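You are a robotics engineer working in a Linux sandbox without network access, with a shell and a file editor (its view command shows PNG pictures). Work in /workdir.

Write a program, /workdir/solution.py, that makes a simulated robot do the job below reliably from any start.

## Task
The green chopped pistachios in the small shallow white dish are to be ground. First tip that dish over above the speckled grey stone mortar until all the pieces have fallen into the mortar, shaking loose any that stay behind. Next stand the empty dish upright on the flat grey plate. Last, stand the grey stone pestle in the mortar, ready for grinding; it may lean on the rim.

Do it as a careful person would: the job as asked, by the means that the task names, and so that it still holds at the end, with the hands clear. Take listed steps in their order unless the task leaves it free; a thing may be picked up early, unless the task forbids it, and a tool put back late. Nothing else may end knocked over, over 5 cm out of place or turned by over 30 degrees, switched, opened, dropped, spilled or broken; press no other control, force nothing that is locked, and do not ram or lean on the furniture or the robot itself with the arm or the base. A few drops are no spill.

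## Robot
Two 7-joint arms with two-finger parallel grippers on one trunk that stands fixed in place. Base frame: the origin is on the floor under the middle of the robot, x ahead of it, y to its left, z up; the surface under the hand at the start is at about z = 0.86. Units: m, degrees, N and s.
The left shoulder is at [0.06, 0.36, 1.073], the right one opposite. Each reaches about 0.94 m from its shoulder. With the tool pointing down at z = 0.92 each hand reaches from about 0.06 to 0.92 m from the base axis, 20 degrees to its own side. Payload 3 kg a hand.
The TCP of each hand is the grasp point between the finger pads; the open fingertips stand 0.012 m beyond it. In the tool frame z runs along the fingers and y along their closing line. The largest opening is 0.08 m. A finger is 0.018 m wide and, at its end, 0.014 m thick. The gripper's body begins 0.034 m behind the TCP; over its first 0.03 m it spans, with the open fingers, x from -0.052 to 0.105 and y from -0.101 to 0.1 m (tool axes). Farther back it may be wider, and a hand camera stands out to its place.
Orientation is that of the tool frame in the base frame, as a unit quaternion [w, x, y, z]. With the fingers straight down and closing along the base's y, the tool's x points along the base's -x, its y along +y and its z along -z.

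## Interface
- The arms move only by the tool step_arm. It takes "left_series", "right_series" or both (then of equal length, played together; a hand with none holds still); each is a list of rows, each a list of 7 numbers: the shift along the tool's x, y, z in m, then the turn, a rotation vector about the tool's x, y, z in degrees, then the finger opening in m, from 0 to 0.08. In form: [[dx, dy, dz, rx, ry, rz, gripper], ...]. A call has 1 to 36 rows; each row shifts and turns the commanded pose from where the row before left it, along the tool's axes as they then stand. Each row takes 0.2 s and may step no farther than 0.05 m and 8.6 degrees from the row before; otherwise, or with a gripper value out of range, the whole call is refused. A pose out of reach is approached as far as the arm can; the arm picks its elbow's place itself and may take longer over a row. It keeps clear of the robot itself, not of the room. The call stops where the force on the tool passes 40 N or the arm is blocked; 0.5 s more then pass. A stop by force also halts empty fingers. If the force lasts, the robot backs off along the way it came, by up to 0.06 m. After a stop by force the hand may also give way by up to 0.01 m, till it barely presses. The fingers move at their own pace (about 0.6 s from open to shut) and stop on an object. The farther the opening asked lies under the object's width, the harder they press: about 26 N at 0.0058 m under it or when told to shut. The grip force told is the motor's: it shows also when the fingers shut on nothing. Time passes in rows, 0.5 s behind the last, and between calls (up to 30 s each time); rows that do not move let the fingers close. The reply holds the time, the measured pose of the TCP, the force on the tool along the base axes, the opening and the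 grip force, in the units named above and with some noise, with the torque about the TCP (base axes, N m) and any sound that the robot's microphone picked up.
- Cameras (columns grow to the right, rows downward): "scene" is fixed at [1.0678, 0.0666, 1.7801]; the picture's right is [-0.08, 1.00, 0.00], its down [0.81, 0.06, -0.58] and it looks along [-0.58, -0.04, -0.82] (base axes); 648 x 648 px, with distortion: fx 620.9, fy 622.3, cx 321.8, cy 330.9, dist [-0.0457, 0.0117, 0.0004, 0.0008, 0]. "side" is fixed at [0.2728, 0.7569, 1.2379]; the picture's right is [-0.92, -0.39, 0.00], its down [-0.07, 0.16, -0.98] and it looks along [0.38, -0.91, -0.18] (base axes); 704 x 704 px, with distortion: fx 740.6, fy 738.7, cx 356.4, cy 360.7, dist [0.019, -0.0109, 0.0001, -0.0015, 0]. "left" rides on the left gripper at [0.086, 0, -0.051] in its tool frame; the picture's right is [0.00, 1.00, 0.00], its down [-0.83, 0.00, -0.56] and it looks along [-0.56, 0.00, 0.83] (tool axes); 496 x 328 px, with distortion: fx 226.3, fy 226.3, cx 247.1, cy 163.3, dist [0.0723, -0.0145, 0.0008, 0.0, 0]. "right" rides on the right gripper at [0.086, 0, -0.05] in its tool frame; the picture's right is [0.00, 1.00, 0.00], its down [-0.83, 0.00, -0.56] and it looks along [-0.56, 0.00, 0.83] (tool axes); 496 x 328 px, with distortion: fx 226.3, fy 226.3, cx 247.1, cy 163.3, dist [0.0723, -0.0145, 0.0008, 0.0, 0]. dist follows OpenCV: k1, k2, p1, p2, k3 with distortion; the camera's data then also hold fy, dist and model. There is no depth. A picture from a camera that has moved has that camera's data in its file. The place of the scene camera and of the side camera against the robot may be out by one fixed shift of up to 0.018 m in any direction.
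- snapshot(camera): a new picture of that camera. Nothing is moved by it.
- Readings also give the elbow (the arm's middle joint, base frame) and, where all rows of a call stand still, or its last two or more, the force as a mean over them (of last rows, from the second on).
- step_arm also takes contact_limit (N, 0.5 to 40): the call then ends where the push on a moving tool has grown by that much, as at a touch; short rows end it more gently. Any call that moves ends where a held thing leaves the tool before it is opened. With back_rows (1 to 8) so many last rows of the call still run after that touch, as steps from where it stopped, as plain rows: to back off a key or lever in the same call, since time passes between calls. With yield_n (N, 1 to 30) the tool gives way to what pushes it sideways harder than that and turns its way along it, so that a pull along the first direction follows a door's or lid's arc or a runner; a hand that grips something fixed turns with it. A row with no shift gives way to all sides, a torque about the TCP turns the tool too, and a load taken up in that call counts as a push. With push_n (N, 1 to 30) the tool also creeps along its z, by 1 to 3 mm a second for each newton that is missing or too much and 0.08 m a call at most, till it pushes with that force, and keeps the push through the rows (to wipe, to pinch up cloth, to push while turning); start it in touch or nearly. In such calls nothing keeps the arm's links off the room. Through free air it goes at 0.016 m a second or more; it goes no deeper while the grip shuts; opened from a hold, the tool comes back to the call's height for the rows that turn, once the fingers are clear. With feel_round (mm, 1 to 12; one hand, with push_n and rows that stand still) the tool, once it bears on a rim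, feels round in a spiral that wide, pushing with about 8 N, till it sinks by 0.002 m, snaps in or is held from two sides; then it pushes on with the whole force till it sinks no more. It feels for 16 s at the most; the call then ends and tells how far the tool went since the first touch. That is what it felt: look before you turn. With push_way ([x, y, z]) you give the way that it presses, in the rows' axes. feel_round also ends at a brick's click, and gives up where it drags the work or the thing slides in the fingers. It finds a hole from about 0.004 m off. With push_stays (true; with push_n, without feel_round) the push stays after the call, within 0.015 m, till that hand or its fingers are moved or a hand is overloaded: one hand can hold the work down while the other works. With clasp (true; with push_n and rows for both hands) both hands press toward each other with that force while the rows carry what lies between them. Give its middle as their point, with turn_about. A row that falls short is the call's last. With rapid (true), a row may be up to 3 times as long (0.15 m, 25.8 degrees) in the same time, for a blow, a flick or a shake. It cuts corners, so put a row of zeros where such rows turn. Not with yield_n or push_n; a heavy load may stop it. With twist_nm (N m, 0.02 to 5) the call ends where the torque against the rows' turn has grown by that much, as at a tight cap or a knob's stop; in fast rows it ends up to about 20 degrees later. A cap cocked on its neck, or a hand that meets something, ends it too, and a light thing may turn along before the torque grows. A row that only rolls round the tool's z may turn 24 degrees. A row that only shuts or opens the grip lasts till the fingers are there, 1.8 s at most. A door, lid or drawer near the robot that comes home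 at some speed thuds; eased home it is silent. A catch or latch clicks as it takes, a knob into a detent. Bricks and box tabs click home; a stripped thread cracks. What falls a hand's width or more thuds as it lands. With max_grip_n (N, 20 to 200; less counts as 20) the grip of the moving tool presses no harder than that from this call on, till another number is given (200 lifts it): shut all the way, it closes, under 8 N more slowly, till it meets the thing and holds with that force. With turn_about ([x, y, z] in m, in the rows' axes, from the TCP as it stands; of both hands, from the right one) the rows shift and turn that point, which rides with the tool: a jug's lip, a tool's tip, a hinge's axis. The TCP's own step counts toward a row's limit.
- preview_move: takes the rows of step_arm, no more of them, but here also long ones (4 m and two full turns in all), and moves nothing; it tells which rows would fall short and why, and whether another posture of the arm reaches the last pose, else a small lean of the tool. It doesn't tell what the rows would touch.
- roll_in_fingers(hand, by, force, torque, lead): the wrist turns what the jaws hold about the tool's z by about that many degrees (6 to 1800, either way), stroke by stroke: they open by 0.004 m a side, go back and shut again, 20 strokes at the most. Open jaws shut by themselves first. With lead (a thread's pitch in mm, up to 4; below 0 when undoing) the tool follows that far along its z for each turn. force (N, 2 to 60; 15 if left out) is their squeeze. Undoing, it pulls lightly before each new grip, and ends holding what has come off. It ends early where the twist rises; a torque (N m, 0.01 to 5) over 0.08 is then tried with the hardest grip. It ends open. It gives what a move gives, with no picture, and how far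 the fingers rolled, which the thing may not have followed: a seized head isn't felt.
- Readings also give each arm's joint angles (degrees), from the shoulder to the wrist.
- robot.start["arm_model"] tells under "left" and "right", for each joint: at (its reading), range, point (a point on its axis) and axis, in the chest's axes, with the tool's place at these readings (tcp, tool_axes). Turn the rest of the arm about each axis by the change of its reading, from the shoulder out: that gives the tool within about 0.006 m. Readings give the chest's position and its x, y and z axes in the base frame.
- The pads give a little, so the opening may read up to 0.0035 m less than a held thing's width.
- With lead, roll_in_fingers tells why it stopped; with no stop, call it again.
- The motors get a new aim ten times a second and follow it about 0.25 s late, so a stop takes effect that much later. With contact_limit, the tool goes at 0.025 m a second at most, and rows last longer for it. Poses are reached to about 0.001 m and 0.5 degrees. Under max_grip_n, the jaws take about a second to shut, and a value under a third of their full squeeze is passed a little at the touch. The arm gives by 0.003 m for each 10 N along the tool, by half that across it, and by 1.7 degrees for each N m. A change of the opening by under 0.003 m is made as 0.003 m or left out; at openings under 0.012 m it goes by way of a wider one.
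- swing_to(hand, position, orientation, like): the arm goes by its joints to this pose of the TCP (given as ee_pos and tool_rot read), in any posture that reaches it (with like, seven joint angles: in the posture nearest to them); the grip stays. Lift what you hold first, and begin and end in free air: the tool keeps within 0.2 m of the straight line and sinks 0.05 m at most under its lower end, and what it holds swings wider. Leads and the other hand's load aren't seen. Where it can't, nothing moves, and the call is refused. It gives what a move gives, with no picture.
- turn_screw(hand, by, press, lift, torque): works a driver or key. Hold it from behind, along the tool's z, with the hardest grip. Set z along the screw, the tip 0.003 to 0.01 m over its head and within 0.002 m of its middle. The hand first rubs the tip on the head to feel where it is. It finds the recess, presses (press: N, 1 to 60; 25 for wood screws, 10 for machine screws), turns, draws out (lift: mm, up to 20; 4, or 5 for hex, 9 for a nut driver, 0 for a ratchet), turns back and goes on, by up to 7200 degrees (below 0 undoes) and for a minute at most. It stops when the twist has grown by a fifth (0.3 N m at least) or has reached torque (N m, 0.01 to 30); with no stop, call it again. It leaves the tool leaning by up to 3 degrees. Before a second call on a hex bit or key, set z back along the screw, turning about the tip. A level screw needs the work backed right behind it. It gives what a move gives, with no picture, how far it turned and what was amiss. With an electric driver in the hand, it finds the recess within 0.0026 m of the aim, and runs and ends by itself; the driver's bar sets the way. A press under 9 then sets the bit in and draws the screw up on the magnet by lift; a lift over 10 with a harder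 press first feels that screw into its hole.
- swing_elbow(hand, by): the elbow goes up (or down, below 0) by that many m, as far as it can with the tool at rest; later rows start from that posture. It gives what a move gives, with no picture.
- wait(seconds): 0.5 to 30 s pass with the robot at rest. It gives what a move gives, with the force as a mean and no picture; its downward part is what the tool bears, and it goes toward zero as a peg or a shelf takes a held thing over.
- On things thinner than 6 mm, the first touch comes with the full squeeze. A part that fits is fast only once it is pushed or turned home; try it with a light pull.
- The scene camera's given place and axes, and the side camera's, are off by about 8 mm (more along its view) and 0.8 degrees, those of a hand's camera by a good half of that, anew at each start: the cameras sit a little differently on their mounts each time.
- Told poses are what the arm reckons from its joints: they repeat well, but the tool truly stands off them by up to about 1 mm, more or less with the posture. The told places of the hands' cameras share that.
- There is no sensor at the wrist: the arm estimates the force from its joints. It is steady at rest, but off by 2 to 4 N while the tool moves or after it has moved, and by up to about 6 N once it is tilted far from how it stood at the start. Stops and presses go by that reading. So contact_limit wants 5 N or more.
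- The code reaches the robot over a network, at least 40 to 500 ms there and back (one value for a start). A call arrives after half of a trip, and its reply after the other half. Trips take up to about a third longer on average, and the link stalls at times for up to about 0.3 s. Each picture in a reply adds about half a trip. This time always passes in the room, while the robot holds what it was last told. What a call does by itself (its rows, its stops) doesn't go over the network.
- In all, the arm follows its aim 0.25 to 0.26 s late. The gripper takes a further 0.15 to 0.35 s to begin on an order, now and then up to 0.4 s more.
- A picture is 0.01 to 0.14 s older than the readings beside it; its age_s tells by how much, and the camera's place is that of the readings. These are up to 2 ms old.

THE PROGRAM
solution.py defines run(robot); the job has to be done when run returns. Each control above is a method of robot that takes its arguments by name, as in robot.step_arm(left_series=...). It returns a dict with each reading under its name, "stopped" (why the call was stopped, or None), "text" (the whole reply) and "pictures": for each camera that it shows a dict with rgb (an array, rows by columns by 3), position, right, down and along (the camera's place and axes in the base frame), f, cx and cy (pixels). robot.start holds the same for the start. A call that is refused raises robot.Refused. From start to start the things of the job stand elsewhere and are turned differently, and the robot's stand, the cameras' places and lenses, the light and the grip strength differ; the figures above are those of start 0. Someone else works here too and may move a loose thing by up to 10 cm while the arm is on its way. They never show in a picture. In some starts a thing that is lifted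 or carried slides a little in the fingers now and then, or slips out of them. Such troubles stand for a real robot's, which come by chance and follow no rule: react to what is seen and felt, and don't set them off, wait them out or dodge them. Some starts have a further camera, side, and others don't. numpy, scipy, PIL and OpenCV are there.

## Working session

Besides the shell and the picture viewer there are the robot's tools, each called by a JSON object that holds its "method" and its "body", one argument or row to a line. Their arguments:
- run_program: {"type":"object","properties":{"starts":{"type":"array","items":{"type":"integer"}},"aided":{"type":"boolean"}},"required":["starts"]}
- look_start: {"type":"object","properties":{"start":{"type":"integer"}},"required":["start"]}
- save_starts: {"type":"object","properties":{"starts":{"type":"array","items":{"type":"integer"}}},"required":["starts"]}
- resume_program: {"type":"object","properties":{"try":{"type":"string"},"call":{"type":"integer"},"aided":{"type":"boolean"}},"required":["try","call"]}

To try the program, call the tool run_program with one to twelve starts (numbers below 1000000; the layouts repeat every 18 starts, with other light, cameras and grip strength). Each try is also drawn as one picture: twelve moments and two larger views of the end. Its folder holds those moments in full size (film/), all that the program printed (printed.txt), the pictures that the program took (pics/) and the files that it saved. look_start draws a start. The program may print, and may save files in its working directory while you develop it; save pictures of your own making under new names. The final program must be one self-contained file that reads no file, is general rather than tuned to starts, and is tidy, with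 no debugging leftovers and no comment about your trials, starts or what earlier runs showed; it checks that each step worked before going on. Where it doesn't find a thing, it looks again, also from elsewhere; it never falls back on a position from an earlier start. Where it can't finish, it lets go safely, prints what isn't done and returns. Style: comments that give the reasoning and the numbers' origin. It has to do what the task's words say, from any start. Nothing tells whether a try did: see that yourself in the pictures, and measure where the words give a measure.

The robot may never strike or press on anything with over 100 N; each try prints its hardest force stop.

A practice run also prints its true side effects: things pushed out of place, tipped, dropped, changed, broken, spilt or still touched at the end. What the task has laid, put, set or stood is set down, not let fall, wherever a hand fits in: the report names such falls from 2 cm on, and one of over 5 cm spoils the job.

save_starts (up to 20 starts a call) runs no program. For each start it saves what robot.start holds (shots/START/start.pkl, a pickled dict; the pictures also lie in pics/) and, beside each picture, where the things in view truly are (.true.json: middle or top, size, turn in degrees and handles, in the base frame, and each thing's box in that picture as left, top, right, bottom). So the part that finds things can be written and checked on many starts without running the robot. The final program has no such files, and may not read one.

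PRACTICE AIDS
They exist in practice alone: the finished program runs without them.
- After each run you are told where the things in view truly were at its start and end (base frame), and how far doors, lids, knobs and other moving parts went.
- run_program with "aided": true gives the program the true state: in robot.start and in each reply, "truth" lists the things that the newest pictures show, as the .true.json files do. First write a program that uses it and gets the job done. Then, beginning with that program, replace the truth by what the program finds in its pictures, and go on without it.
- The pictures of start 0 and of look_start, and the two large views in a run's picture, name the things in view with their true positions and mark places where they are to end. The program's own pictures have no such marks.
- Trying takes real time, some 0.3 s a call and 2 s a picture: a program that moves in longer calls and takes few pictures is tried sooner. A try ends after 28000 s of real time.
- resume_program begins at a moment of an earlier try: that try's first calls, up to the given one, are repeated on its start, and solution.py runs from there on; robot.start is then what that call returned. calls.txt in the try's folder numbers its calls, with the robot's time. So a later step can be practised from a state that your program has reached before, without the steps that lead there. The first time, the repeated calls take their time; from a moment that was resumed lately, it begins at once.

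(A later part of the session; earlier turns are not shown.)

View /workdir/pics/a.png

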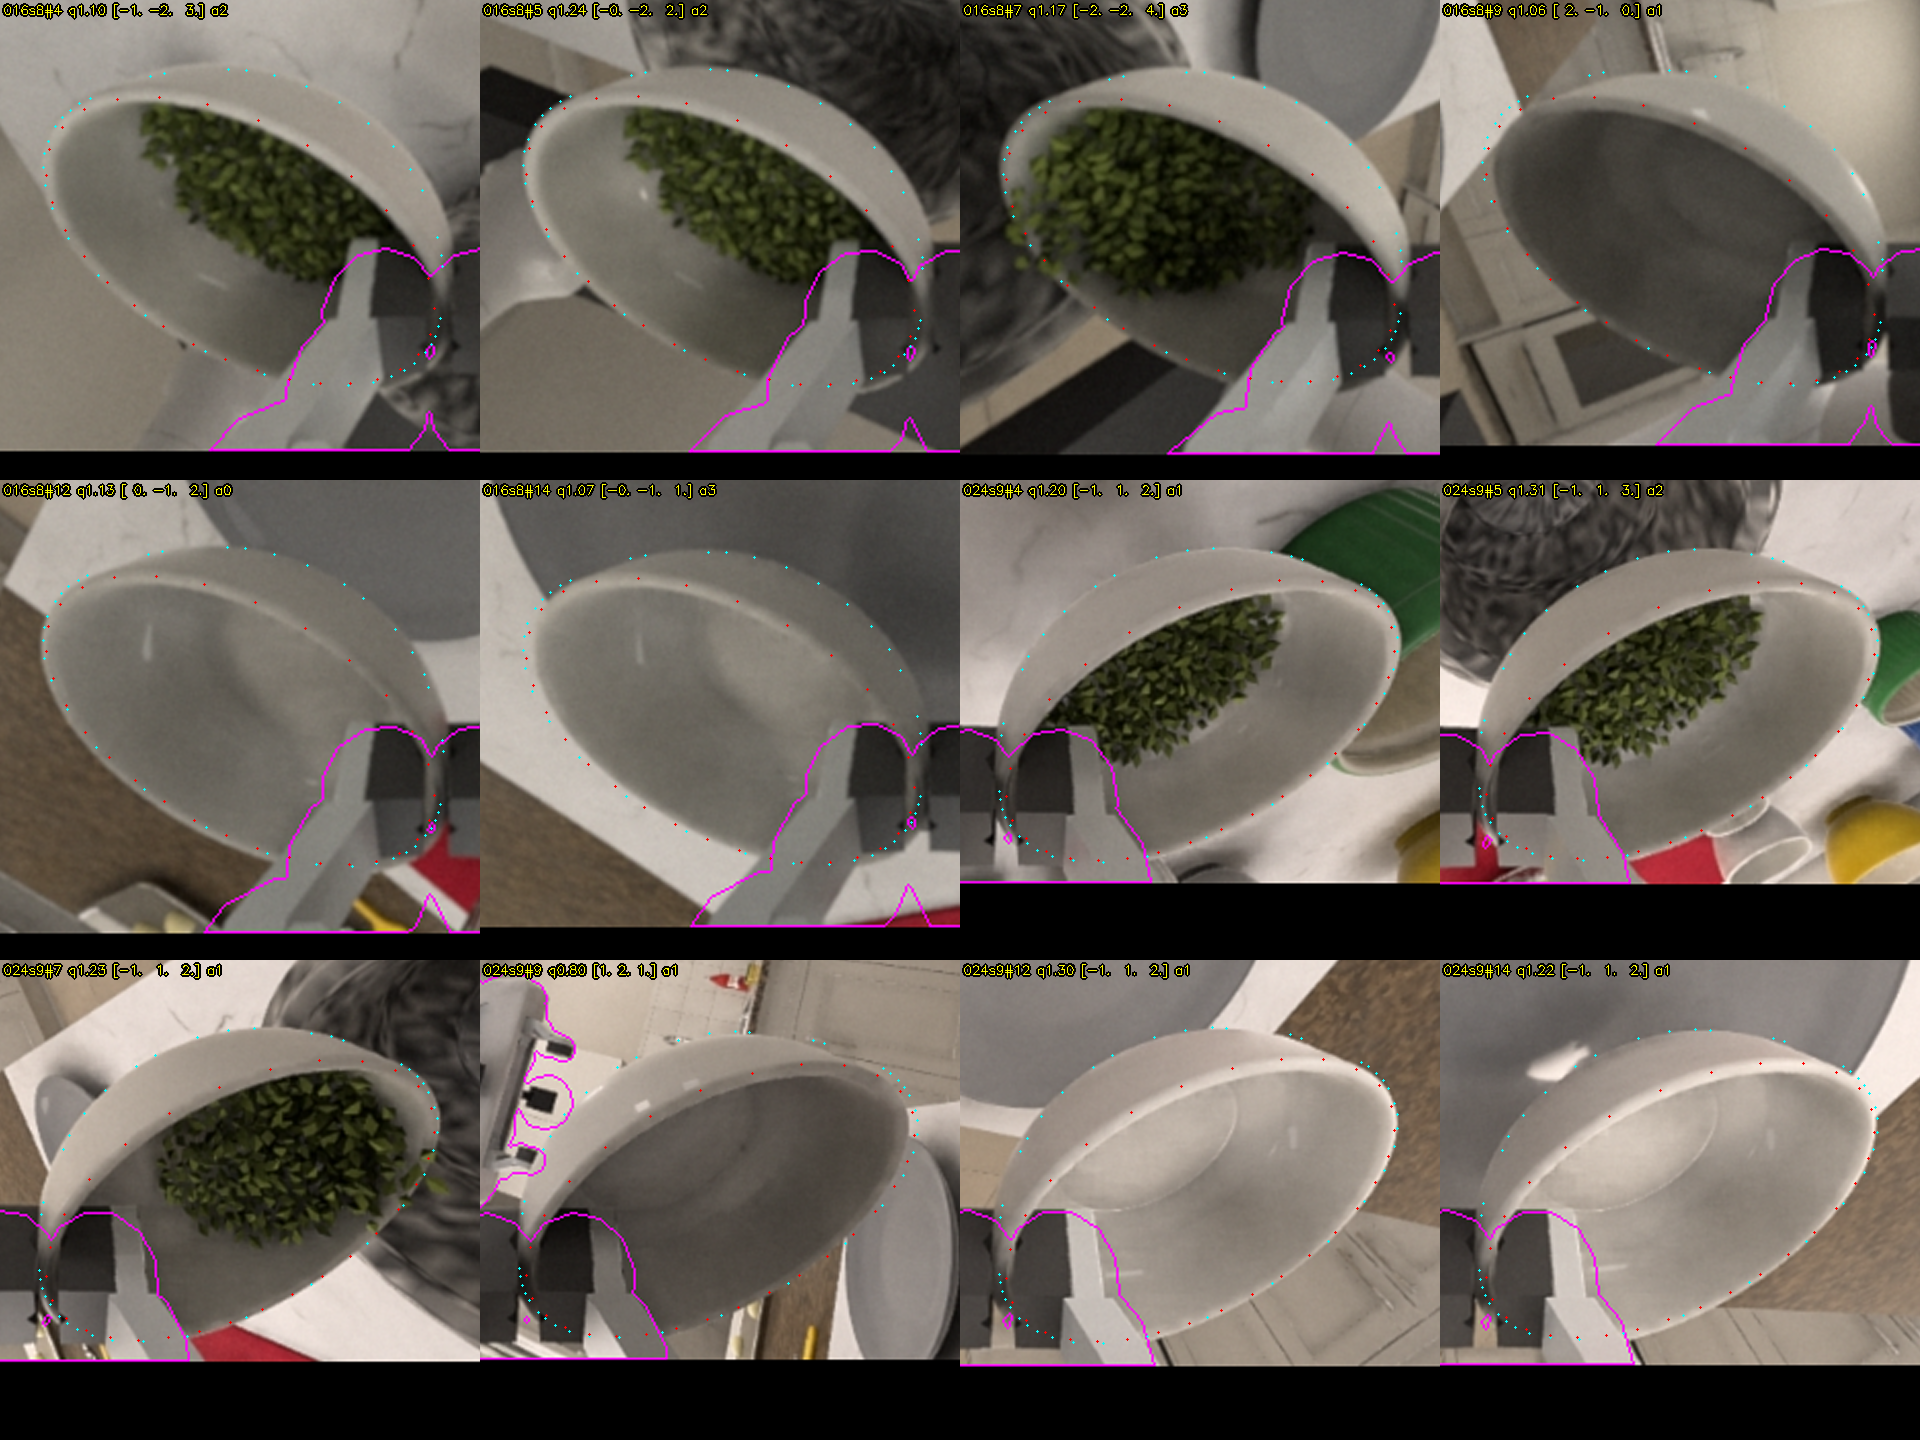

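```bash
cd /workdir && ls -la . src dev && cat build.sh && wc -l src/*.py
```

```text
.:
total 120
drwxr-xr-x   8 agent agent  4096 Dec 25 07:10 .
drwxr-xr-x  22 root  root   4096 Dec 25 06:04 ..
-rwxr-xr-x   1 agent agent   313 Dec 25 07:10 build.sh
-rw-r--r--   1 agent agent   758 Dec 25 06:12 crops.py
drwxr-xr-x   2 agent agent  4096 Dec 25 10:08 dev
drwxr-xr-x   2 agent agent  4096 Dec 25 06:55 pics
drwxr-xr-x 141 agent agent  4096 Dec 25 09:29 runs
drwxr-xr-x  60 agent agent  4096 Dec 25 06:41 shots
-rw-r--r--   1 agent agent 71954 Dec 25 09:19 solution.py
drwxr-xr-x   2 agent agent  4096 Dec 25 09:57 src
drwxr-xr-x   3 agent agent  4096 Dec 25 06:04 start0
-rw-r--r--   1 agent agent   689 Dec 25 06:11 summ.py

dev:
total 156
drwxr-xr-x 2 agent agent 4096 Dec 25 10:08 .
drwxr-xr-x 8 agent agent 4096 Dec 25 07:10 ..
-rw-r--r-- 1 agent agent 5780 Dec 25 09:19 aid.py
-rw-r--r-- 1 agent agent  852 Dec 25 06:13 common.py
-rw-r--r-- 1 agent agent 1738 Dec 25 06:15 e1.py
-rw-r--r-- 1 agent agent  992 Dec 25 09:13 e10.py
-rw-r--r-- 1 agent agent 2339 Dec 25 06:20 e2.py
-rw-r--r-- 1 agent agent 1751 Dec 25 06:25 e3.py
-rw-r--r-- 1 agent agent 1212 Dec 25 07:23 e4.py
-rw-r--r-- 1 agent agent 2175 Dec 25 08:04 e5.py
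-rw-r--r-- 1 agent agent 1284 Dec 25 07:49 e6.py
-rw-r--r-- 1 agent agent 1910 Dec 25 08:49 e7.py
-rw-r--r-- 1 agent agent 1984 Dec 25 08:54 e8.py
-rw-r--r-- 1 agent agent 1892 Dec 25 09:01 e9.py
-rw-r--r-- 1 agent agent 1602 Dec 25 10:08 eh.py
-rw-r--r-- 1 agent agent 2515 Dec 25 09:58 ev.py
-rwxr-xr-x 1 agent agent  116 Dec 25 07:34 exp.sh
-rw-r--r-- 1 agent agent 3032 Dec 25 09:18 fake.py
-rw-r--r-- 1 agent agent  933 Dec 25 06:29 feat.py
-rw-r--r-- 1 agent agent 1135 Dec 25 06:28 fing.py
-rw-r--r-- 1 agent agent  335 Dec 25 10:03 hv.py
-rw-r--r-- 1 agent agent 2494 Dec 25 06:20 lib0.py
-rw-r--r-- 1 agent agent  663 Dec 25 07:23 lm.py
-rw-r--r-- 1 agent agent  835 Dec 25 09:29 mkshots.py
-rw-r--r-- 1 agent agent  632 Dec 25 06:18 mont.py
-rw-r--r-- 1 agent agent 1211 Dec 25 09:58 pf.py
-rw-r--r-- 1 agent agent 1017 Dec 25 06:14 prof.py
-rw-r--r-- 1 agent agent 2664 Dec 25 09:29 rp.py
-rw-r--r-- 1 agent agent 1001 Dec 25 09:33 sc.py
-rw-r--r-- 1 agent agent  392 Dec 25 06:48 t1.py
-rw-r--r-- 1 agent agent 1183 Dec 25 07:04 t2.py
-rw-r--r-- 1 agent agent  893 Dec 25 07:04 t3.py
-rw-r--r-- 1 agent agent 1103 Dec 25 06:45 tfind.py
-rw-r--r-- 1 agent agent  877 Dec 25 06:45 tfind2.py
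-rw-r--r-- 1 agent agent  484 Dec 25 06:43 tpad.py
-rwxr-xr-x 1 agent agent  277 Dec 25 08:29 tr.sh
-rw-r--r-- 1 agent agent 1064 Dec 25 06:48 tv.py
-rw-r--r-- 1 agent agent 1021 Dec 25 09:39 tx.py

src:
total 92
drwxr-xr-x 2 agent agent  4096 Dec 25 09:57 .
drwxr-xr-x 8 agent agent  4096 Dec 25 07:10 ..
-rw-r--r-- 1 agent agent  6901 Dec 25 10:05 a_head.py
-rw-r--r-- 1 agent agent 21206 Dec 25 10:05 b_vision.py
-rw-r--r-- 1 agent agent 10764 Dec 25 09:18 c_arm.py
-rw-r--r-- 1 agent agent  5780 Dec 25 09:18 d_paths.py
-rw-r--r-- 1 agent agent 29221 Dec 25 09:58 e_job.py
#!/bin/bash
# build.sh final | log | truth
cd /workdir; cat src/*.py > solution.py
[ "$1" = log ] && sed 's/USE_TRUTH_FLAG/False/' dev/aid.py >> solution.py
[ "$1" = truth ] && sed 's/USE_TRUTH_FLAG/True/' dev/aid.py >> solution.py
python3 -c "import ast;ast.parse(open('solution.py').read())"; wc -l solution.py
  160 src/a_head.py
  401 src/b_vision.py
  203 src/c_arm.py
  106 src/d_paths.py
  562 src/e_job.py
 1432 total
```

```bash
cd /workdir && cat src/a_head.py src/b_vision.py
```

```text
"""Tip the pistachios into the mortar, stand the dish on the plate, stand the pestle in the mortar.

The things are found by fitting their known shapes to the pictures.  Every move is chosen among many
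candidates by a model of the arm, and every step is checked by sight or touch before the next begins.
Lengths are in m, angles in degrees, places in the base frame unless said otherwise.
"""
import contextlib
import copy
import itertools
from functools import cached_property
from typing import Callable, NamedTuple

import cv2
import numpy as np
from numpy.linalg import inv, norm
from scipy import ndimage
from scipy.spatial.distance import cdist
from scipy.spatial.transform import Rotation

# ---------------------------------------------------------------- the things, as measured in pictures

TABLE = 0.86                                    # height of the table top, from the robot's data
AREA = ((0.35, 1.10), (-0.62, 0.62))            # x and y range of the table top that the hands reach
DISH_R, DISH_H = 0.0413, 0.0295                 # crest of the dish's rim: radius, height over its foot
DISH_RINGS = np.array([(0.0420, 0.0), (0.0425, -0.001), (0.0405, -0.0095), (0.0355, -0.0185), (0.025, -0.0295)])
DISH_WALL = 16                                  # the upper wall leans outward by this much
MORTAR_R, MORTAR_H, MORTAR_BORE = 0.065, 0.090, 0.049
MORTAR_FLOOR = 0.024                            # inner floor over the table
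MORTAR_RINGS = np.array([(0.0635, 0.087), (0.0625, 0.058), (0.0555, 0.036), (0.041, 0.002)])  # (radius, height)
PLATE_R, PLATE_H, PLATE_FLOOR = 0.0995, 0.019, 0.009
# The pestle is 0.151 long.  As a chain of balls: (distance from the middle of its bulb, radius).
PESTLE_BALLS = np.array([(0.000, 0.0190), (0.009, 0.0193), (0.021, 0.0180), (0.033, 0.0160), (0.045, 0.0143),
                         (0.057, 0.0135), (0.069, 0.0135), (0.081, 0.0138), (0.093, 0.0142), (0.105, 0.0146),
                         (0.118, 0.0143)])
BULB = 0.0195                                   # height of the bulb's middle over what it rests on
PESTLE_MIDDLE, PESTLE_BALANCE = 0.0565, 0.048   # from the bulb to half its length, and to where it balances
PESTLE_KNOB = 0.122                             # from the bulb to the thickest place of the thin end
PESTLE_SLOPE = 2.4                              # a lying pestle's axis dips so much toward the thin end

PAD = (0.009, 0.0108, -0.0042, 0.0095)          # a dark finger pad: half width, z of its tip and back, thickness

X, Y, UP = np.eye(3)


# ---------------------------------------------------------------- geometry

def unit(v):
    return v / np.maximum(norm(v, axis=-1, keepdims=True), 1e-9)


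def dot(a, b):
    return np.sum(a * b, axis=-1, keepdims=True)


def heading(angle):
    """Level unit vector(s) at this angle from the base's x."""
    a = np.radians(angle)
    return np.stack([np.cos(a), np.sin(a), np.zeros_like(a)], -1)


def bearing(v):
    return np.degrees(np.arctan2(v[..., 1], v[..., 0]))


def turn(axis, angle):
    """Rotation matrix (or matrices) about an axis, by Rodrigues' formula."""
    cross = np.cross(np.eye(3), unit(np.asarray(axis, float))[..., None, :])
    angle = np.radians(angle)[..., None, None]
    return np.eye(3) + np.sin(angle) * cross + (1 - np.cos(angle)) * (cross @ cross)


def angle_between(a, b):
    return np.degrees(np.arccos(np.clip(dot(unit(a), unit(b))[..., 0], -1, 1)))


def on_table(xy, height=0.0):
    xy = np.asarray(xy, float)[..., :2]
    return np.concatenate([xy, np.full(xy.shape[:-1] + (1,), TABLE + height)], -1)


def apart(a, b):
    """Level distance."""
    return norm(np.asarray(a)[..., :2] - np.asarray(b)[..., :2], axis=-1)


def lattice(*axes):
    return np.stack(np.meshgrid(*axes, indexing='ij'), -1).reshape(-1, len(axes))


def ramp(x, zero, one):
    return np.clip((x - zero) / (one - zero), 0, 1)


def pose(rotation=np.eye(3), position=(0.0, 0.0, 0.0)):
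    """4 x 4 transform(s); the arguments broadcast."""
    matrix = np.zeros(np.broadcast_shapes(np.shape(rotation)[:-2], np.shape(position)[:-1]) + (4, 4))
    matrix[..., :3, :3], matrix[..., :3, 3], matrix[..., 3, 3] = rotation, position, 1
    return matrix


def shift(position):
    return pose(position=position)


def spin(axis, angle):
    return pose(turn(axis, angle))


def carried(transform, points):
    """Points (n x 3) as moved by the transform(s)."""
    return points @ np.swapaxes(transform[..., :3, :3], -1, -2) + transform[..., None, :3, 3]


def rotation_vector(matrix):
    return Rotation.from_matrix(matrix[..., :3, :3]).as_rotvec(degrees=True)


def between(start, end, fractions):
    """Poses on the straight way from one pose to another."""
    fractions = np.asarray(fractions)[:, None]
    turned = Rotation.from_rotvec(fractions * rotation_vector(inv(start) @ end), degrees=True).as_matrix()
    return pose(start[:3, :3] @ turned, start[:3, 3] + fractions * (end - start)[:3, 3])


def twist(matrix):
    """The part of a rotation that is about the z axis."""
    return np.degrees(np.arctan2(matrix[..., 1, 0] - matrix[..., 0, 1], matrix[..., 0, 0] + matrix[..., 1, 1]))


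def combine(*choices):
    """All products that take one transform from each choice."""
    products = np.eye(4)[None]
    for choice in choices:
        products = (products[:, None] @ np.reshape(choice, (-1, 4, 4))).reshape(-1, 4, 4)
    return products


# Each thing has a frame.  Mortar and plate: at the middle of the foot.  Dish: at the middle of the rim, with x
# away from the grip.  Pestle: in the bulb, with x along the shaft.  At rest they lie so over their spot:
RESTING = {'mortar': pose(), 'plate': pose(), 'dish': shift(UP * DISH_H),
           'pestle': shift([-PESTLE_MIDDLE, 0, BULB]) @ spin(Y, PESTLE_SLOPE)}
# Upright cylinders that enclose them: (x, y, z of the top, radius).
COLUMNS = {'mortar': np.array([(0, 0, MORTAR_H, MORTAR_R)]), 'plate': np.array([(0, 0, PLATE_H, PLATE_R)]),
           'dish': np.array([(0, 0, 0, DISH_R + 0.001)]), 'pestle': PESTLE_BALLS @ [(1, 0, 0, 0), (0, 0, 1, 1)]}
DEPTHS = {'mortar': MORTAR_H, 'plate': PLATE_H, 'dish': DISH_H, 'pestle': 2 * BULB}


def hull(name, place):
    """Points round a thing's columns, whose hull covers it."""
    tops, radii = COLUMNS[name][:, :3], COLUMNS[name][:, 3]
    rings = (tops[:, None] + heading(np.arange(0.0, 360, 30)) * (radii[:, None, None] + 0.006)).reshape(-1, 3)
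    return carried(place, np.concatenate([rings + UP * 0.004, rings - UP * (DEPTHS[name] + 0.004)]))


def leaning(lean):
    """The pestle in the mortar's frame: bulb on the floor, and shaft so far off plumb against the edge of the bore."""
    angle = np.radians(lean)
    height = MORTAR_FLOOR + BULB
    offset = MORTAR_BORE - (MORTAR_H - height) * np.tan(angle) - PESTLE_BALLS[:, 1].min() / np.cos(angle)
    return pose(turn(Y, np.subtract(lean, 90)), np.multiply.outer(offset, X) + UP * height)

# ---------------------------------------------------------------- pictures

import os; KW=int(os.environ.get('KW',7)); PB=float(os.environ.get('PB',1.5)); RR,RW,RS=eval(os.environ.get('R','.041,.002,.04')); KS=float(os.environ.get('KS',1.5))
SCATTER = heading(np.arange(24) * 137.5) * np.sqrt(np.linspace(0.02, 1, 24))[:, None]      # spread over a unit disc


def blur(image, sigma):
    return cv2.GaussianBlur(image, (0, 0), sigma)


class View:
    """A picture with its camera, and the maps that the shape fits sample.

    Brightness and colour are taken as logarithms, so that differences are ratios and hold in any light.
    """

    def __init__(self, picture, shift=0.0):
        self.eye = np.array(picture['position'], float) + shift
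        self.axes = np.array([picture['right'], picture['down'], picture['along']], float)
        self.focal = np.array([picture['f'], picture.get('fy', picture['f'])])
        self.centre = np.array([picture['cx'], picture['cy']])
        self.dist = picture.get('dist', np.zeros(5))
        self.rgb = picture['rgb'].astype(np.float32)
        self.clear = np.ones(self.rgb.shape[:2], np.uint8)
        self.needed = 0.85

    def project(self, points):
        """Pixels (column, row) of points; those behind or far beside the camera land outside the picture."""
        local = (points - self.eye) @ self.axes.T
        x, y = np.moveaxis(local[..., :2] / np.maximum(local[..., 2:], 1e-4), -1, 0)
        k1, k2, p1, p2, k3 = self.dist
        r2 = np.minimum(x * x + y * y, 2.5)       # the lens polynomial holds only about as far as the corners
        gain = 1 + r2 * (k1 + r2 * (k2 + r2 * k3))
        bent = np.stack([x * gain + 2 * p1 * x * y + p2 * (r2 + 2 * np.minimum(x * x, r2)),
                         y * gain + 2 * p2 * x * y + p1 * (r2 + 2 * np.minimum(y * y, r2))], -1)
        bent[(x * x + y * y > 2.5) | (local[..., 2] < 0.01)] = -9
        return bent * self.focal + self.centre

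    def sample(self, points, *maps):
        """For each point: whether it is in clear view, and the value of each map there."""
        where = np.moveaxis(self.project(points), -1, 0)[::-1]
        seen = ndimage.map_coordinates(self.clear, where, order=0) > 0
        return [seen] + [ndimage.map_coordinates(m, where, order=1) for m in maps]

    def hide(self, corners):
        """Leave out what the convex body with these corners covers."""
        pixels = self.project(corners)
        pixels = pixels[np.abs(pixels - self.centre).max(1) < 8 * self.focal[0]]
        if len(pixels) > 2:
            cv2.fillConvexPoly(self.clear, cv2.convexHull(np.round(pixels).astype(np.int32)), 0)

    def hide_balls(self, centres, radii):
        for outline in circle(self, centres, unit(centres - self.eye), radii[:, None, None] * 1.1, 12)[0]:
            self.hide(outline)

    def without(self, bodies, needed):
        """A copy with convex bodies left out, in which this share of a shape has to show."""
        view = copy.copy(self)
        view.clear, view.needed = self.clear.copy(), needed
        for corners in bodies:
            view.hide(corners)
        return view

    def share(self, values, seen):
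        """Mean over the points in view; a shape of which too little shows counts for less."""
        return np.sum(values * seen, -1) / np.maximum(seen.sum(-1), self.needed * seen.shape[-1])

    def pixel(self, points):
        """Size of a pixel at these points."""
        return norm(points - self.eye, axis=-1, keepdims=True) / self.focal[0]

    @cached_property
    def raw(self):
        return np.log(self.rgb.mean(2) + 20)       # the offset keeps the grain of dark parts small

    @cached_property
    def light(self):
        return blur(self.raw, 0.8)

    @cached_property
    def even(self):
        """Brightness with the speckle evened out and the edges kept."""
        return blur(cv2.medianBlur(self.raw, 5), 0.6)

    @cached_property
    def tint(self):
        """log(green/red) and log(green/blue), against the picture's bright, pale parts (marble, robot)."""
        red, green, blue = np.moveaxis(np.log(blur(self.rgb, 1.0) + 12), -1, 0)
        tint = np.stack([green - red, green - blue])
        pale = (self.light > np.percentile(self.light, 70)) & (np.abs(tint).max(0) < 0.3)
        return tint - (np.median(tint[:, pale], axis=1)[:, None, None] if pale.any() else 0)

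    @cached_property
    def grey(self):
        return ramp(np.abs(self.tint).max(0), 0.24, 0.14)

    @cached_property
    def green(self):
        """Pistachio colour: yellowish green, unlike both the pure green ramekin and the yellow foods."""
        over_red, over_blue = self.tint
        return ramp(over_blue, 0.15, 0.3) * ramp(over_red, 0.0, 0.06) * ramp(over_red / np.maximum(over_blue, 0.1), 0.8, 0.55)

    @cached_property
    def speckle(self):
        """Contrast of light and dark specks side by side, which no edge or shadow has, less the camera's grain."""
        size = np.clip(KW * .001 * self.focal[0] / max(self.eye[2] - TABLE - MORTAR_H, 0.05), 7, 21)     # specks are up to 0.01 m wide
        fine, window = blur(self.raw, 0.7), np.ones((int(size) | 1,) * 2, np.uint8)
        specks = np.minimum(*[blur(cv2.morphologyEx(fine, kind, window), KS) for kind in (cv2.MORPH_TOPHAT, cv2.MORPH_BLACKHAT)])
        level = np.exp(self.even)
        return np.maximum(specks - 1.5 * np.median(specks * level) / level, 0)

    @cached_property
    def stone(self):
        return ramp(self.speckle, 0.004, 0.02) * self.grey

    @cached_property
    def plain(self):
        """Grey or white surface without edges; the median passes over the marble's thin veins."""
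        detail = cv2.medianBlur(np.abs(self.light - blur(self.raw, 2.5)), 5)
        return ramp(detail, 0.022, 0.010) * self.grey


def climb(score, guess, step, rounds):
    """Maximise score(candidates, coarseness) on ever finer lattices; coarseness halves from 1."""
    guess, step = np.array(guess, float), np.array(step, float)
    offsets = lattice(*[range(-2, 3) if len(guess) <= 3 else range(-1, 2)] * len(guess))
    offsets = offsets[np.argsort(np.abs(offsets).sum(1), kind='stable')]      # a tie stays put
    for coarse in 0.5 ** np.arange(rounds):
        for _ in range(4):
            candidates = guess + offsets * step * coarse
            values = score(candidates, coarse)
            guess = candidates[values.argmax()]
            if np.abs(offsets[values.argmax()]).max() < np.abs(offsets).max():
                break
    return guess, values.max()


def search(score, candidates, step, rounds, tries=3, spacing=0.04):
    """Climb from the best few candidates that lie apart; gives the best fit and its score."""
    values = np.concatenate([score(part, 1.0) for part in np.array_split(candidates, len(candidates) // 2000 + 1)])
    fits = []
    for _ in range(tries):
        best = candidates[values.argmax()]
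        fits.append(climb(score, best, step, rounds))
        values[apart(candidates, best) < spacing] = -np.inf
    return max(fits, key=lambda fit: fit[1])


def places(step, near=None, within=0.13):
    """Lattice of (x, y) over the whole table, or round a place as far as a thing may have been moved."""
    if near is None:
        return lattice(*[np.arange(low, high, step) for low, high in AREA])
    span = np.arange(-within, within + step / 2, step)
    return np.asarray(near)[:2] + lattice(span, span)


def across(view, points, normals, width, *maps):
    """Each map's values a width (at least 1.3 pixels) inside and outside an outline."""
    reach = normals * np.maximum(width, 1.3 * view.pixel(points))
    inner, outer = view.sample(points - reach, *maps), view.sample(points + reach, *maps)
    return [inner[0] & outer[0]] + inner[1:] + outer[1:]


def step_across(view, points, normals, width, image):
    """The sharp part of the rise in brightness outward; the even slope of a soft shadow cancels."""
    seen, inner, outer = across(view, points, normals, width, image)
    seen_far, far_inner, far_outer = across(view, points, 2.5 * normals, width, image)
    return seen & seen_far, (outer - inner) - (far_outer - far_inner) / 2.5


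def circle(view, centres, axes, radius, count):
    """Points of circles, with their outward normals as the camera sees them."""
    first = unit(np.cross(axes, [0.6, 0.8, 0.01]))[..., None, :]
    second = np.cross(axes[..., None, :], first)
    angle = np.linspace(0, 2 * np.pi, count, endpoint=False)[:, None]
    spokes = np.cos(angle) * first + np.sin(angle) * second
    points = centres[:, None] + radius * spokes
    normals = unit(np.cross(points - view.eye, np.cross(axes[..., None, :], spokes)))
    return points, normals * np.sign(dot(normals, spokes))


def stone_score(view, points, normals, core, width):
    """How well speckled stone fills an outline, with bright marble round it."""
    seen, stone, light = view.sample(core, view.stone, view.even)
    filled = view.share(stone, seen)
    shade = np.sum(light * seen, 1, keepdims=True) / np.maximum(seen.sum(1, keepdims=True), 1)
    seen, stone, grey, light = view.sample(points + normals * (width + 4 * view.pixel(points)), view.stone, view.grey, view.even)
    free = view.share((1 - stone) * grey * ramp(light - shade, -0.3, 0.1), seen)
    view.parts = (0, filled[0], free[0])
    return filled * free


def stone_evidence(view, points, normals, core, width):
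    """Signs for an outline less signs against it, so that nothing is gained by sliding it into or out of view.

    The speckle tells the stone from its shadow; the sharp edge helps where a far camera blurs the speckle away.
    """
    seen, inner, outer = across(view, points + 0.0025 * normals, 2 * normals, width, view.speckle)
    signs = seen * ((inner - outer) / (inner + outer + 0.01) - 0.3)
    seen, rise = step_across(view, points, normals, width, view.even)
    signs += 0.6 * seen * np.tanh(rise / 0.12)
    seen, stone = view.sample(core, view.stone)
    return signs.mean(1) + np.mean(seen * (stone - 0.5), 1) + 0.5 * stone_score(view, points, normals, core, width)


def round_outline(view, poses, rings, count):
    """Points and normals of the outline of a round thing, given as rings (radius, height), and points inside it."""
    origin, axis = poses[:, None, :3, 3], poses[:, None, :3, 2]
    sight = unit(origin + axis * rings[:, 1].mean() - view.eye)
    side = unit(np.cross(sight, axis) + 1e-6)
    angle = np.linspace(0.05, 2 * np.pi + 0.05, count, endpoint=False)[:, None]
    normals = np.cos(angle) * side + np.sin(angle) * np.cross(side, sight)
    for _ in range(2):
        # The outline in each direction is the ring that reaches out farthest; the second pass adds perspective.
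        radial = normals - axis * dot(normals, axis)
        ring = rings[np.argmax(norm(radial, axis=-1, keepdims=True) * rings[:, 0] + dot(normals, axis) * rings[:, 1], -1)]
        points = origin + unit(radial) * ring[..., :1] + axis * ring[..., 1:]
        ray = unit(points - view.eye)
        normals = unit(normals - ray * dot(normals, ray))
    middle = points.mean(1, keepdims=True)
    return points, normals, middle + (points - middle) * np.resize([0.8, 0.6, 0.8, 0.3], count)[:, None]


def mortar_outline(view, xy, count):
    return round_outline(view, shift(on_table(xy)), MORTAR_RINGS, count)


def find_mortar(view, near):
    def edges(xy, coarse):
        """The outline but for the foot, which is lost in shadow, and the edge of the dark bore."""
        points, normals, _ = mortar_outline(view, xy, 72)
        seen, rise = step_across(view, points, normals, 0.004 * coarse + 0.001, view.even)
        seen_bore, rise_bore = step_across(view, *circle(view, on_table(xy, MORTAR_H), UP, 0.0525, 72), 0.004 * coarse + 0.001, view.even)
        return np.mean(np.tanh(rise / 0.15) * seen * (points[..., 2] > TABLE + 0.05) + np.tanh(rise_bore / 0.15) * seen_bore, 1)

    def filling(xy, coarse):
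        return stone_score(view, *mortar_outline(view, xy, 36), 0.008 * coarse)

    xy, _ = search(lambda xy, coarse: stone_evidence(view, *mortar_outline(view, xy, 36), 0.005 * coarse), places(0.016, near), (0.008, 0.008), 2)
    xy, edge = search(edges, places(0.003, xy, 0.024), (0.002, 0.002), 4, tries=1)
    q = filling(xy[None], 0.4)[0]; view.dbg = (edge, q, stone_evidence(view, *mortar_outline(view, xy[None], 36), 0.002)[0] / 2, *view.parts[1:])
    return shift(on_table(xy)), q


def find_plate(view, near):
    def edges(xy, coarse):
        """Toward the camera the plate's shadow may be darker than the plate."""
        points, normals = circle(view, on_table(xy, PLATE_H), UP, PLATE_R, 90)
        seen, rise = step_across(view, points, normals, 0.002 * coarse + 0.001, view.light)
        return view.share(np.tanh(np.where(normals[..., 2] < -0.3, np.abs(rise) / 2, rise) / 0.06), seen)

    def filling(xy, coarse):
        """An evenly grey disc, darker than the marble beyond its shadow."""
        centres = on_table(xy, PLATE_H)
        points, normals = circle(view, centres, UP, PLATE_R, 36)
        seen, grey, inner = view.sample(points - (points - centres[:, None]) * np.resize([0.1, 0.1, 0.4], 36)[:, None], view.grey, view.light)
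        shade = np.sum(inner * seen, 1, keepdims=True) / np.maximum(seen.sum(1, keepdims=True), 1)
        even = view.share(ramp(np.abs(inner - shade), 0.35, 0.15) * grey, seen)
        seen, grey, outer = view.sample(points + normals * 0.016, view.grey, view.light)
        darker = view.share(ramp(outer - shade, 0.1, 0.25) * grey, seen)
        view.parts = (even[0], darker[0])
        return even * darker

    xy, _ = search(filling, places(0.012, near), (0.006, 0.006), 1)
    xy, edge = search(edges, places(0.003, xy, 0.036), (0.002, 0.002), 4, tries=1)
    q = filling(xy[None], 0.4)[0]; view.dbg = (edge, q, *view.parts)
    return shift(on_table(xy)), q * edge


def pestle_outline(view, poses):
    """Points and normals of the pestle's outline, and points inside it."""
    balls = carried(poses, np.outer(PESTLE_BALLS[:, 0], X))
    side = unit(np.cross(poses[:, None, :3, 0], balls - view.eye))
    lengthwise = unit(np.cross(balls - view.eye, side))
    angle = np.radians(np.linspace(-65, 65, 7))[:, None]
    thick_cap = np.sin(angle) * side[:, :1] - np.cos(angle) * lengthwise[:, :1]
    thin_cap = np.sin(angle) * side[:, -1:] + np.cos(angle) * lengthwise[:, -1:]
    normals = np.concatenate([side, -side, thick_cap, thin_cap], 1)
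    ball = list(range(len(PESTLE_BALLS))) * 2 + [0] * len(angle) + [-1] * len(angle)
    spokes = normals * PESTLE_BALLS[ball, 1:]
    return balls[:, ball] + spokes, normals, balls[:, ball] + 0.45 * spokes


def find_lying_pestle(view, near):
    def poses(fits):
        return pose(turn(UP, fits[:, 2]), on_table(fits)) @ RESTING['pestle']

    def evidence(fits, coarse):
        return stone_evidence(view, *pestle_outline(view, poses(fits)), 0.003 * coarse)

    spots = places(0.008, near)
    seen, stone = view.sample(on_table(spots, BULB), view.stone)
    spots = spots[seen & (stone > 0.4)]
    if not len(spots):
        return pose(), 0.0
    angles = np.arange(0.0, 180, 12)
    fit, _ = search(evidence, np.column_stack([np.repeat(spots, len(angles), 0), np.tile(angles, len(spots))]), (0.004, 0.004, 5), 2)
    fit, score = max((climb(evidence, fit + [0, 0, about], (0.004, 0.004, 5), 4) for about in (0, 180)), key=lambda fit: fit[1])
    q = stone_score(view, *pestle_outline(view, poses(fit[None])), 0.002)[0]; view.dbg = (score / 2, q, *view.parts)
    return poses(fit[None])[0], score


def find_dish(view, near, filled, base):
    """The upright dish, standing so high over the table.  Bowls have rims too, but no pistachios in them."""
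    def heap(xy, _):
        seen, green = view.sample(on_table(xy, base + 0.011)[:, None] + 0.026 * SCATTER, view.green)
        seen_round, grey = view.sample(on_table(xy, base + DISH_H)[:, None] + heading(np.arange(0.0, 360, 20)) * 0.046, view.grey)
        return view.share(green, seen) * view.share(grey, seen_round)

    def rim(xy, coarse):
        """A line that is brighter than both the shaded inner wall and what lies outside."""
        centres = on_table(xy, base + DISH_H)
        points, normals = circle(view, centres, UP, DISH_R - 0.0006, 48)
        seen, inner, outer = across(view, points, normals, 0.002 * coarse + 0.0025 + view.pixel(points), view.light)
        _, crest, grey = view.sample(points, view.light, view.grey)
        line = view.share((np.tanh((crest - inner) / 0.05) + np.tanh((crest - outer) / 0.05)) / 2 * grey, seen)
        if filled:
            return line
        seen, inside, grey = view.sample(centres[:, None] + 0.033 * SCATTER, view.light, view.grey)
        return line * view.share(ramp(np.abs(inside - np.median(crest, 1, keepdims=True)), 0.45, 0.3) * grey, seen)

    if not filled:
        xy, line = search(rim, places(0.003, near), (0.001, 0.001), 3, spacing=0.006)
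        view.dbg = (0.02, line)
        return shift(on_table(xy, base + DISH_H)), line / 0.38
    xy, green = search(heap, places(0.01, near), (0.005, 0.005), 2)
    xy, line = search(rim, places(0.002, xy, 0.024), (0.001, 0.001), 3, spacing=0.006)
    view.dbg = (green, line)
    return shift(on_table(xy, base + DISH_H)), min(green / 0.4, line / 0.3)


def find_standing_pestle(view, mortar):
    def poses(fits):
        return mortar @ spin(UP, fits[:, 0]) @ leaning(fits[:, 1].clip(10, 52))

    fit, score = search(lambda fits, coarse: stone_evidence(view, *pestle_outline(view, poses(fits)), 0.003 * coarse),
                        lattice(np.arange(0.0, 360, 8), np.arange(10.0, 53, 4)), (4, 2), 3, spacing=20)
    q = stone_score(view, *pestle_outline(view, poses(fit[None])), 0.002)[0]; view.dbg = (score / 2, q, *view.parts)
    return poses(fit[None])[0], q / 0.7


def fit_held_dish(view, tool, as_taken):
    """The dish may have slid along or across the pads, or tilted about the pinch."""
    def poses(fits):
        return shift(fits[:, :2] @ [X, UP]) @ spin(X, fits[:, 2]) @ spin(Y, fits[:, 3]) @ as_taken

    def edges(fits, coarse):
        """The outline, against any background, and the rim's edge over the darker inside."""
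        placed, width = tool @ poses(fits), 0.001 * coarse + 0.0006
        seen, rise = step_across(view, *round_outline(view, placed, DISH_RINGS, 60)[:2], width, view.light)
        outline = np.mean(np.tanh(np.abs(rise) / 0.06) * seen, 1)
        seen, rise = step_across(view, *circle(view, placed[:, :3, 3], placed[:, :3, 2], RR, 60), width, view.light)
        return outline + np.mean(np.tanh(rise / 0.06) * seen, 1) - RW * np.abs(fits[:, 2:]).sum(1)

    guesses = lattice(np.linspace(-0.006, 0.006, 7), np.linspace(-0.004, 0.012, 11), [-4, 0, 4], [-8, -4, 0, 4, 8])
    fit, score = search(edges, guesses, (0.001, 0.001, 2, 2), 3, spacing=0.002)
    view.dbg = fit
    return poses(fit[None])[0], score


def fit_held_pestle(view, tool, as_taken):
    """The pestle may have swung in the pinch more or less than planned, or slid along itself."""
    def poses(fits):
        return as_taken @ shift(X * PESTLE_KNOB) @ spin(Y, -fits[:, 0]) @ shift(np.outer(-PESTLE_KNOB - fits[:, 1], X))

    def evidence(fits, coarse):
        return stone_evidence(view, *pestle_outline(view, tool @ poses(fits)), 0.002 * coarse)

    fit, score = search(evidence, lattice(np.arange(-66.0, 34, 2), np.linspace(-0.004, 0.008, 4)), (1, 0.002), 2, spacing=5)
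    q = stone_score(view, *pestle_outline(view, tool @ poses(fit[None])), 0.002)[0]; view.dbg = (*fit, score, q)
    return poses(fit[None])[0], q / 0.7


def pieces_in(view, dish):
    """Whether pistachio colour shows through the dish's rim."""
    opening = np.zeros_like(view.clear)
    rim = carried(dish, heading(np.arange(0.0, 360, 10)) * (DISH_R - 0.002))
    cv2.fillConvexPoly(opening, cv2.convexHull(np.round(view.project(rim)).astype(np.int32)), 1)
    view.dbg = np.sum(view.green * opening * view.clear) * view.pixel(dish[:3, 3])[0] ** 2 * 1e6
    return view.dbg > 1


def camera_shift(view, tool, opening):
    """How far a hand's camera sits off its told place, in tool axes, from where it sees the dark finger pads.

    The pads are 0.1 m from the lens, so they show a shift well, and the camera's small turn hardly matters.
    """
    x, tip, back, thick = PAD
    edges = [((x, 0.003, tip), (x, thick - 0.001, tip), (1, 0, 1)), ((-x, 0.003, back), (-x, thick - 0.001, back), (-1, 0, -1)),
             ((x, thick, tip), (x, thick, back), (0, 1, 0)), ((x, thick, back), (-x, thick, back), (0, 1, 0))]
    points = np.concatenate([np.linspace(a, b, 9)[1:-1] for a, b, _ in edges]) + [0, opening / 2, 0]
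    normals = np.repeat([unit(np.array(n, float)) for _, _, n in edges], 7, 0)
    points = carried(tool, np.concatenate([points, points * [1, -1, 1]]))
    normals = np.concatenate([normals, normals * [1, -1, 1]]) @ tool[:3, :3].T

    def score(shifts, coarse):
        seen, inner, outer = across(view, points - (shifts @ tool[:3, :3].T)[:, None], normals, 0.002 * coarse, view.light)
        return view.share(np.tanh((outer - inner) / 0.5), seen)

    return search(score, lattice(*[np.arange(-0.012, 0.0121, 0.002)] * 3), (0.001,) * 3, 4, spacing=0.004)[0]
```

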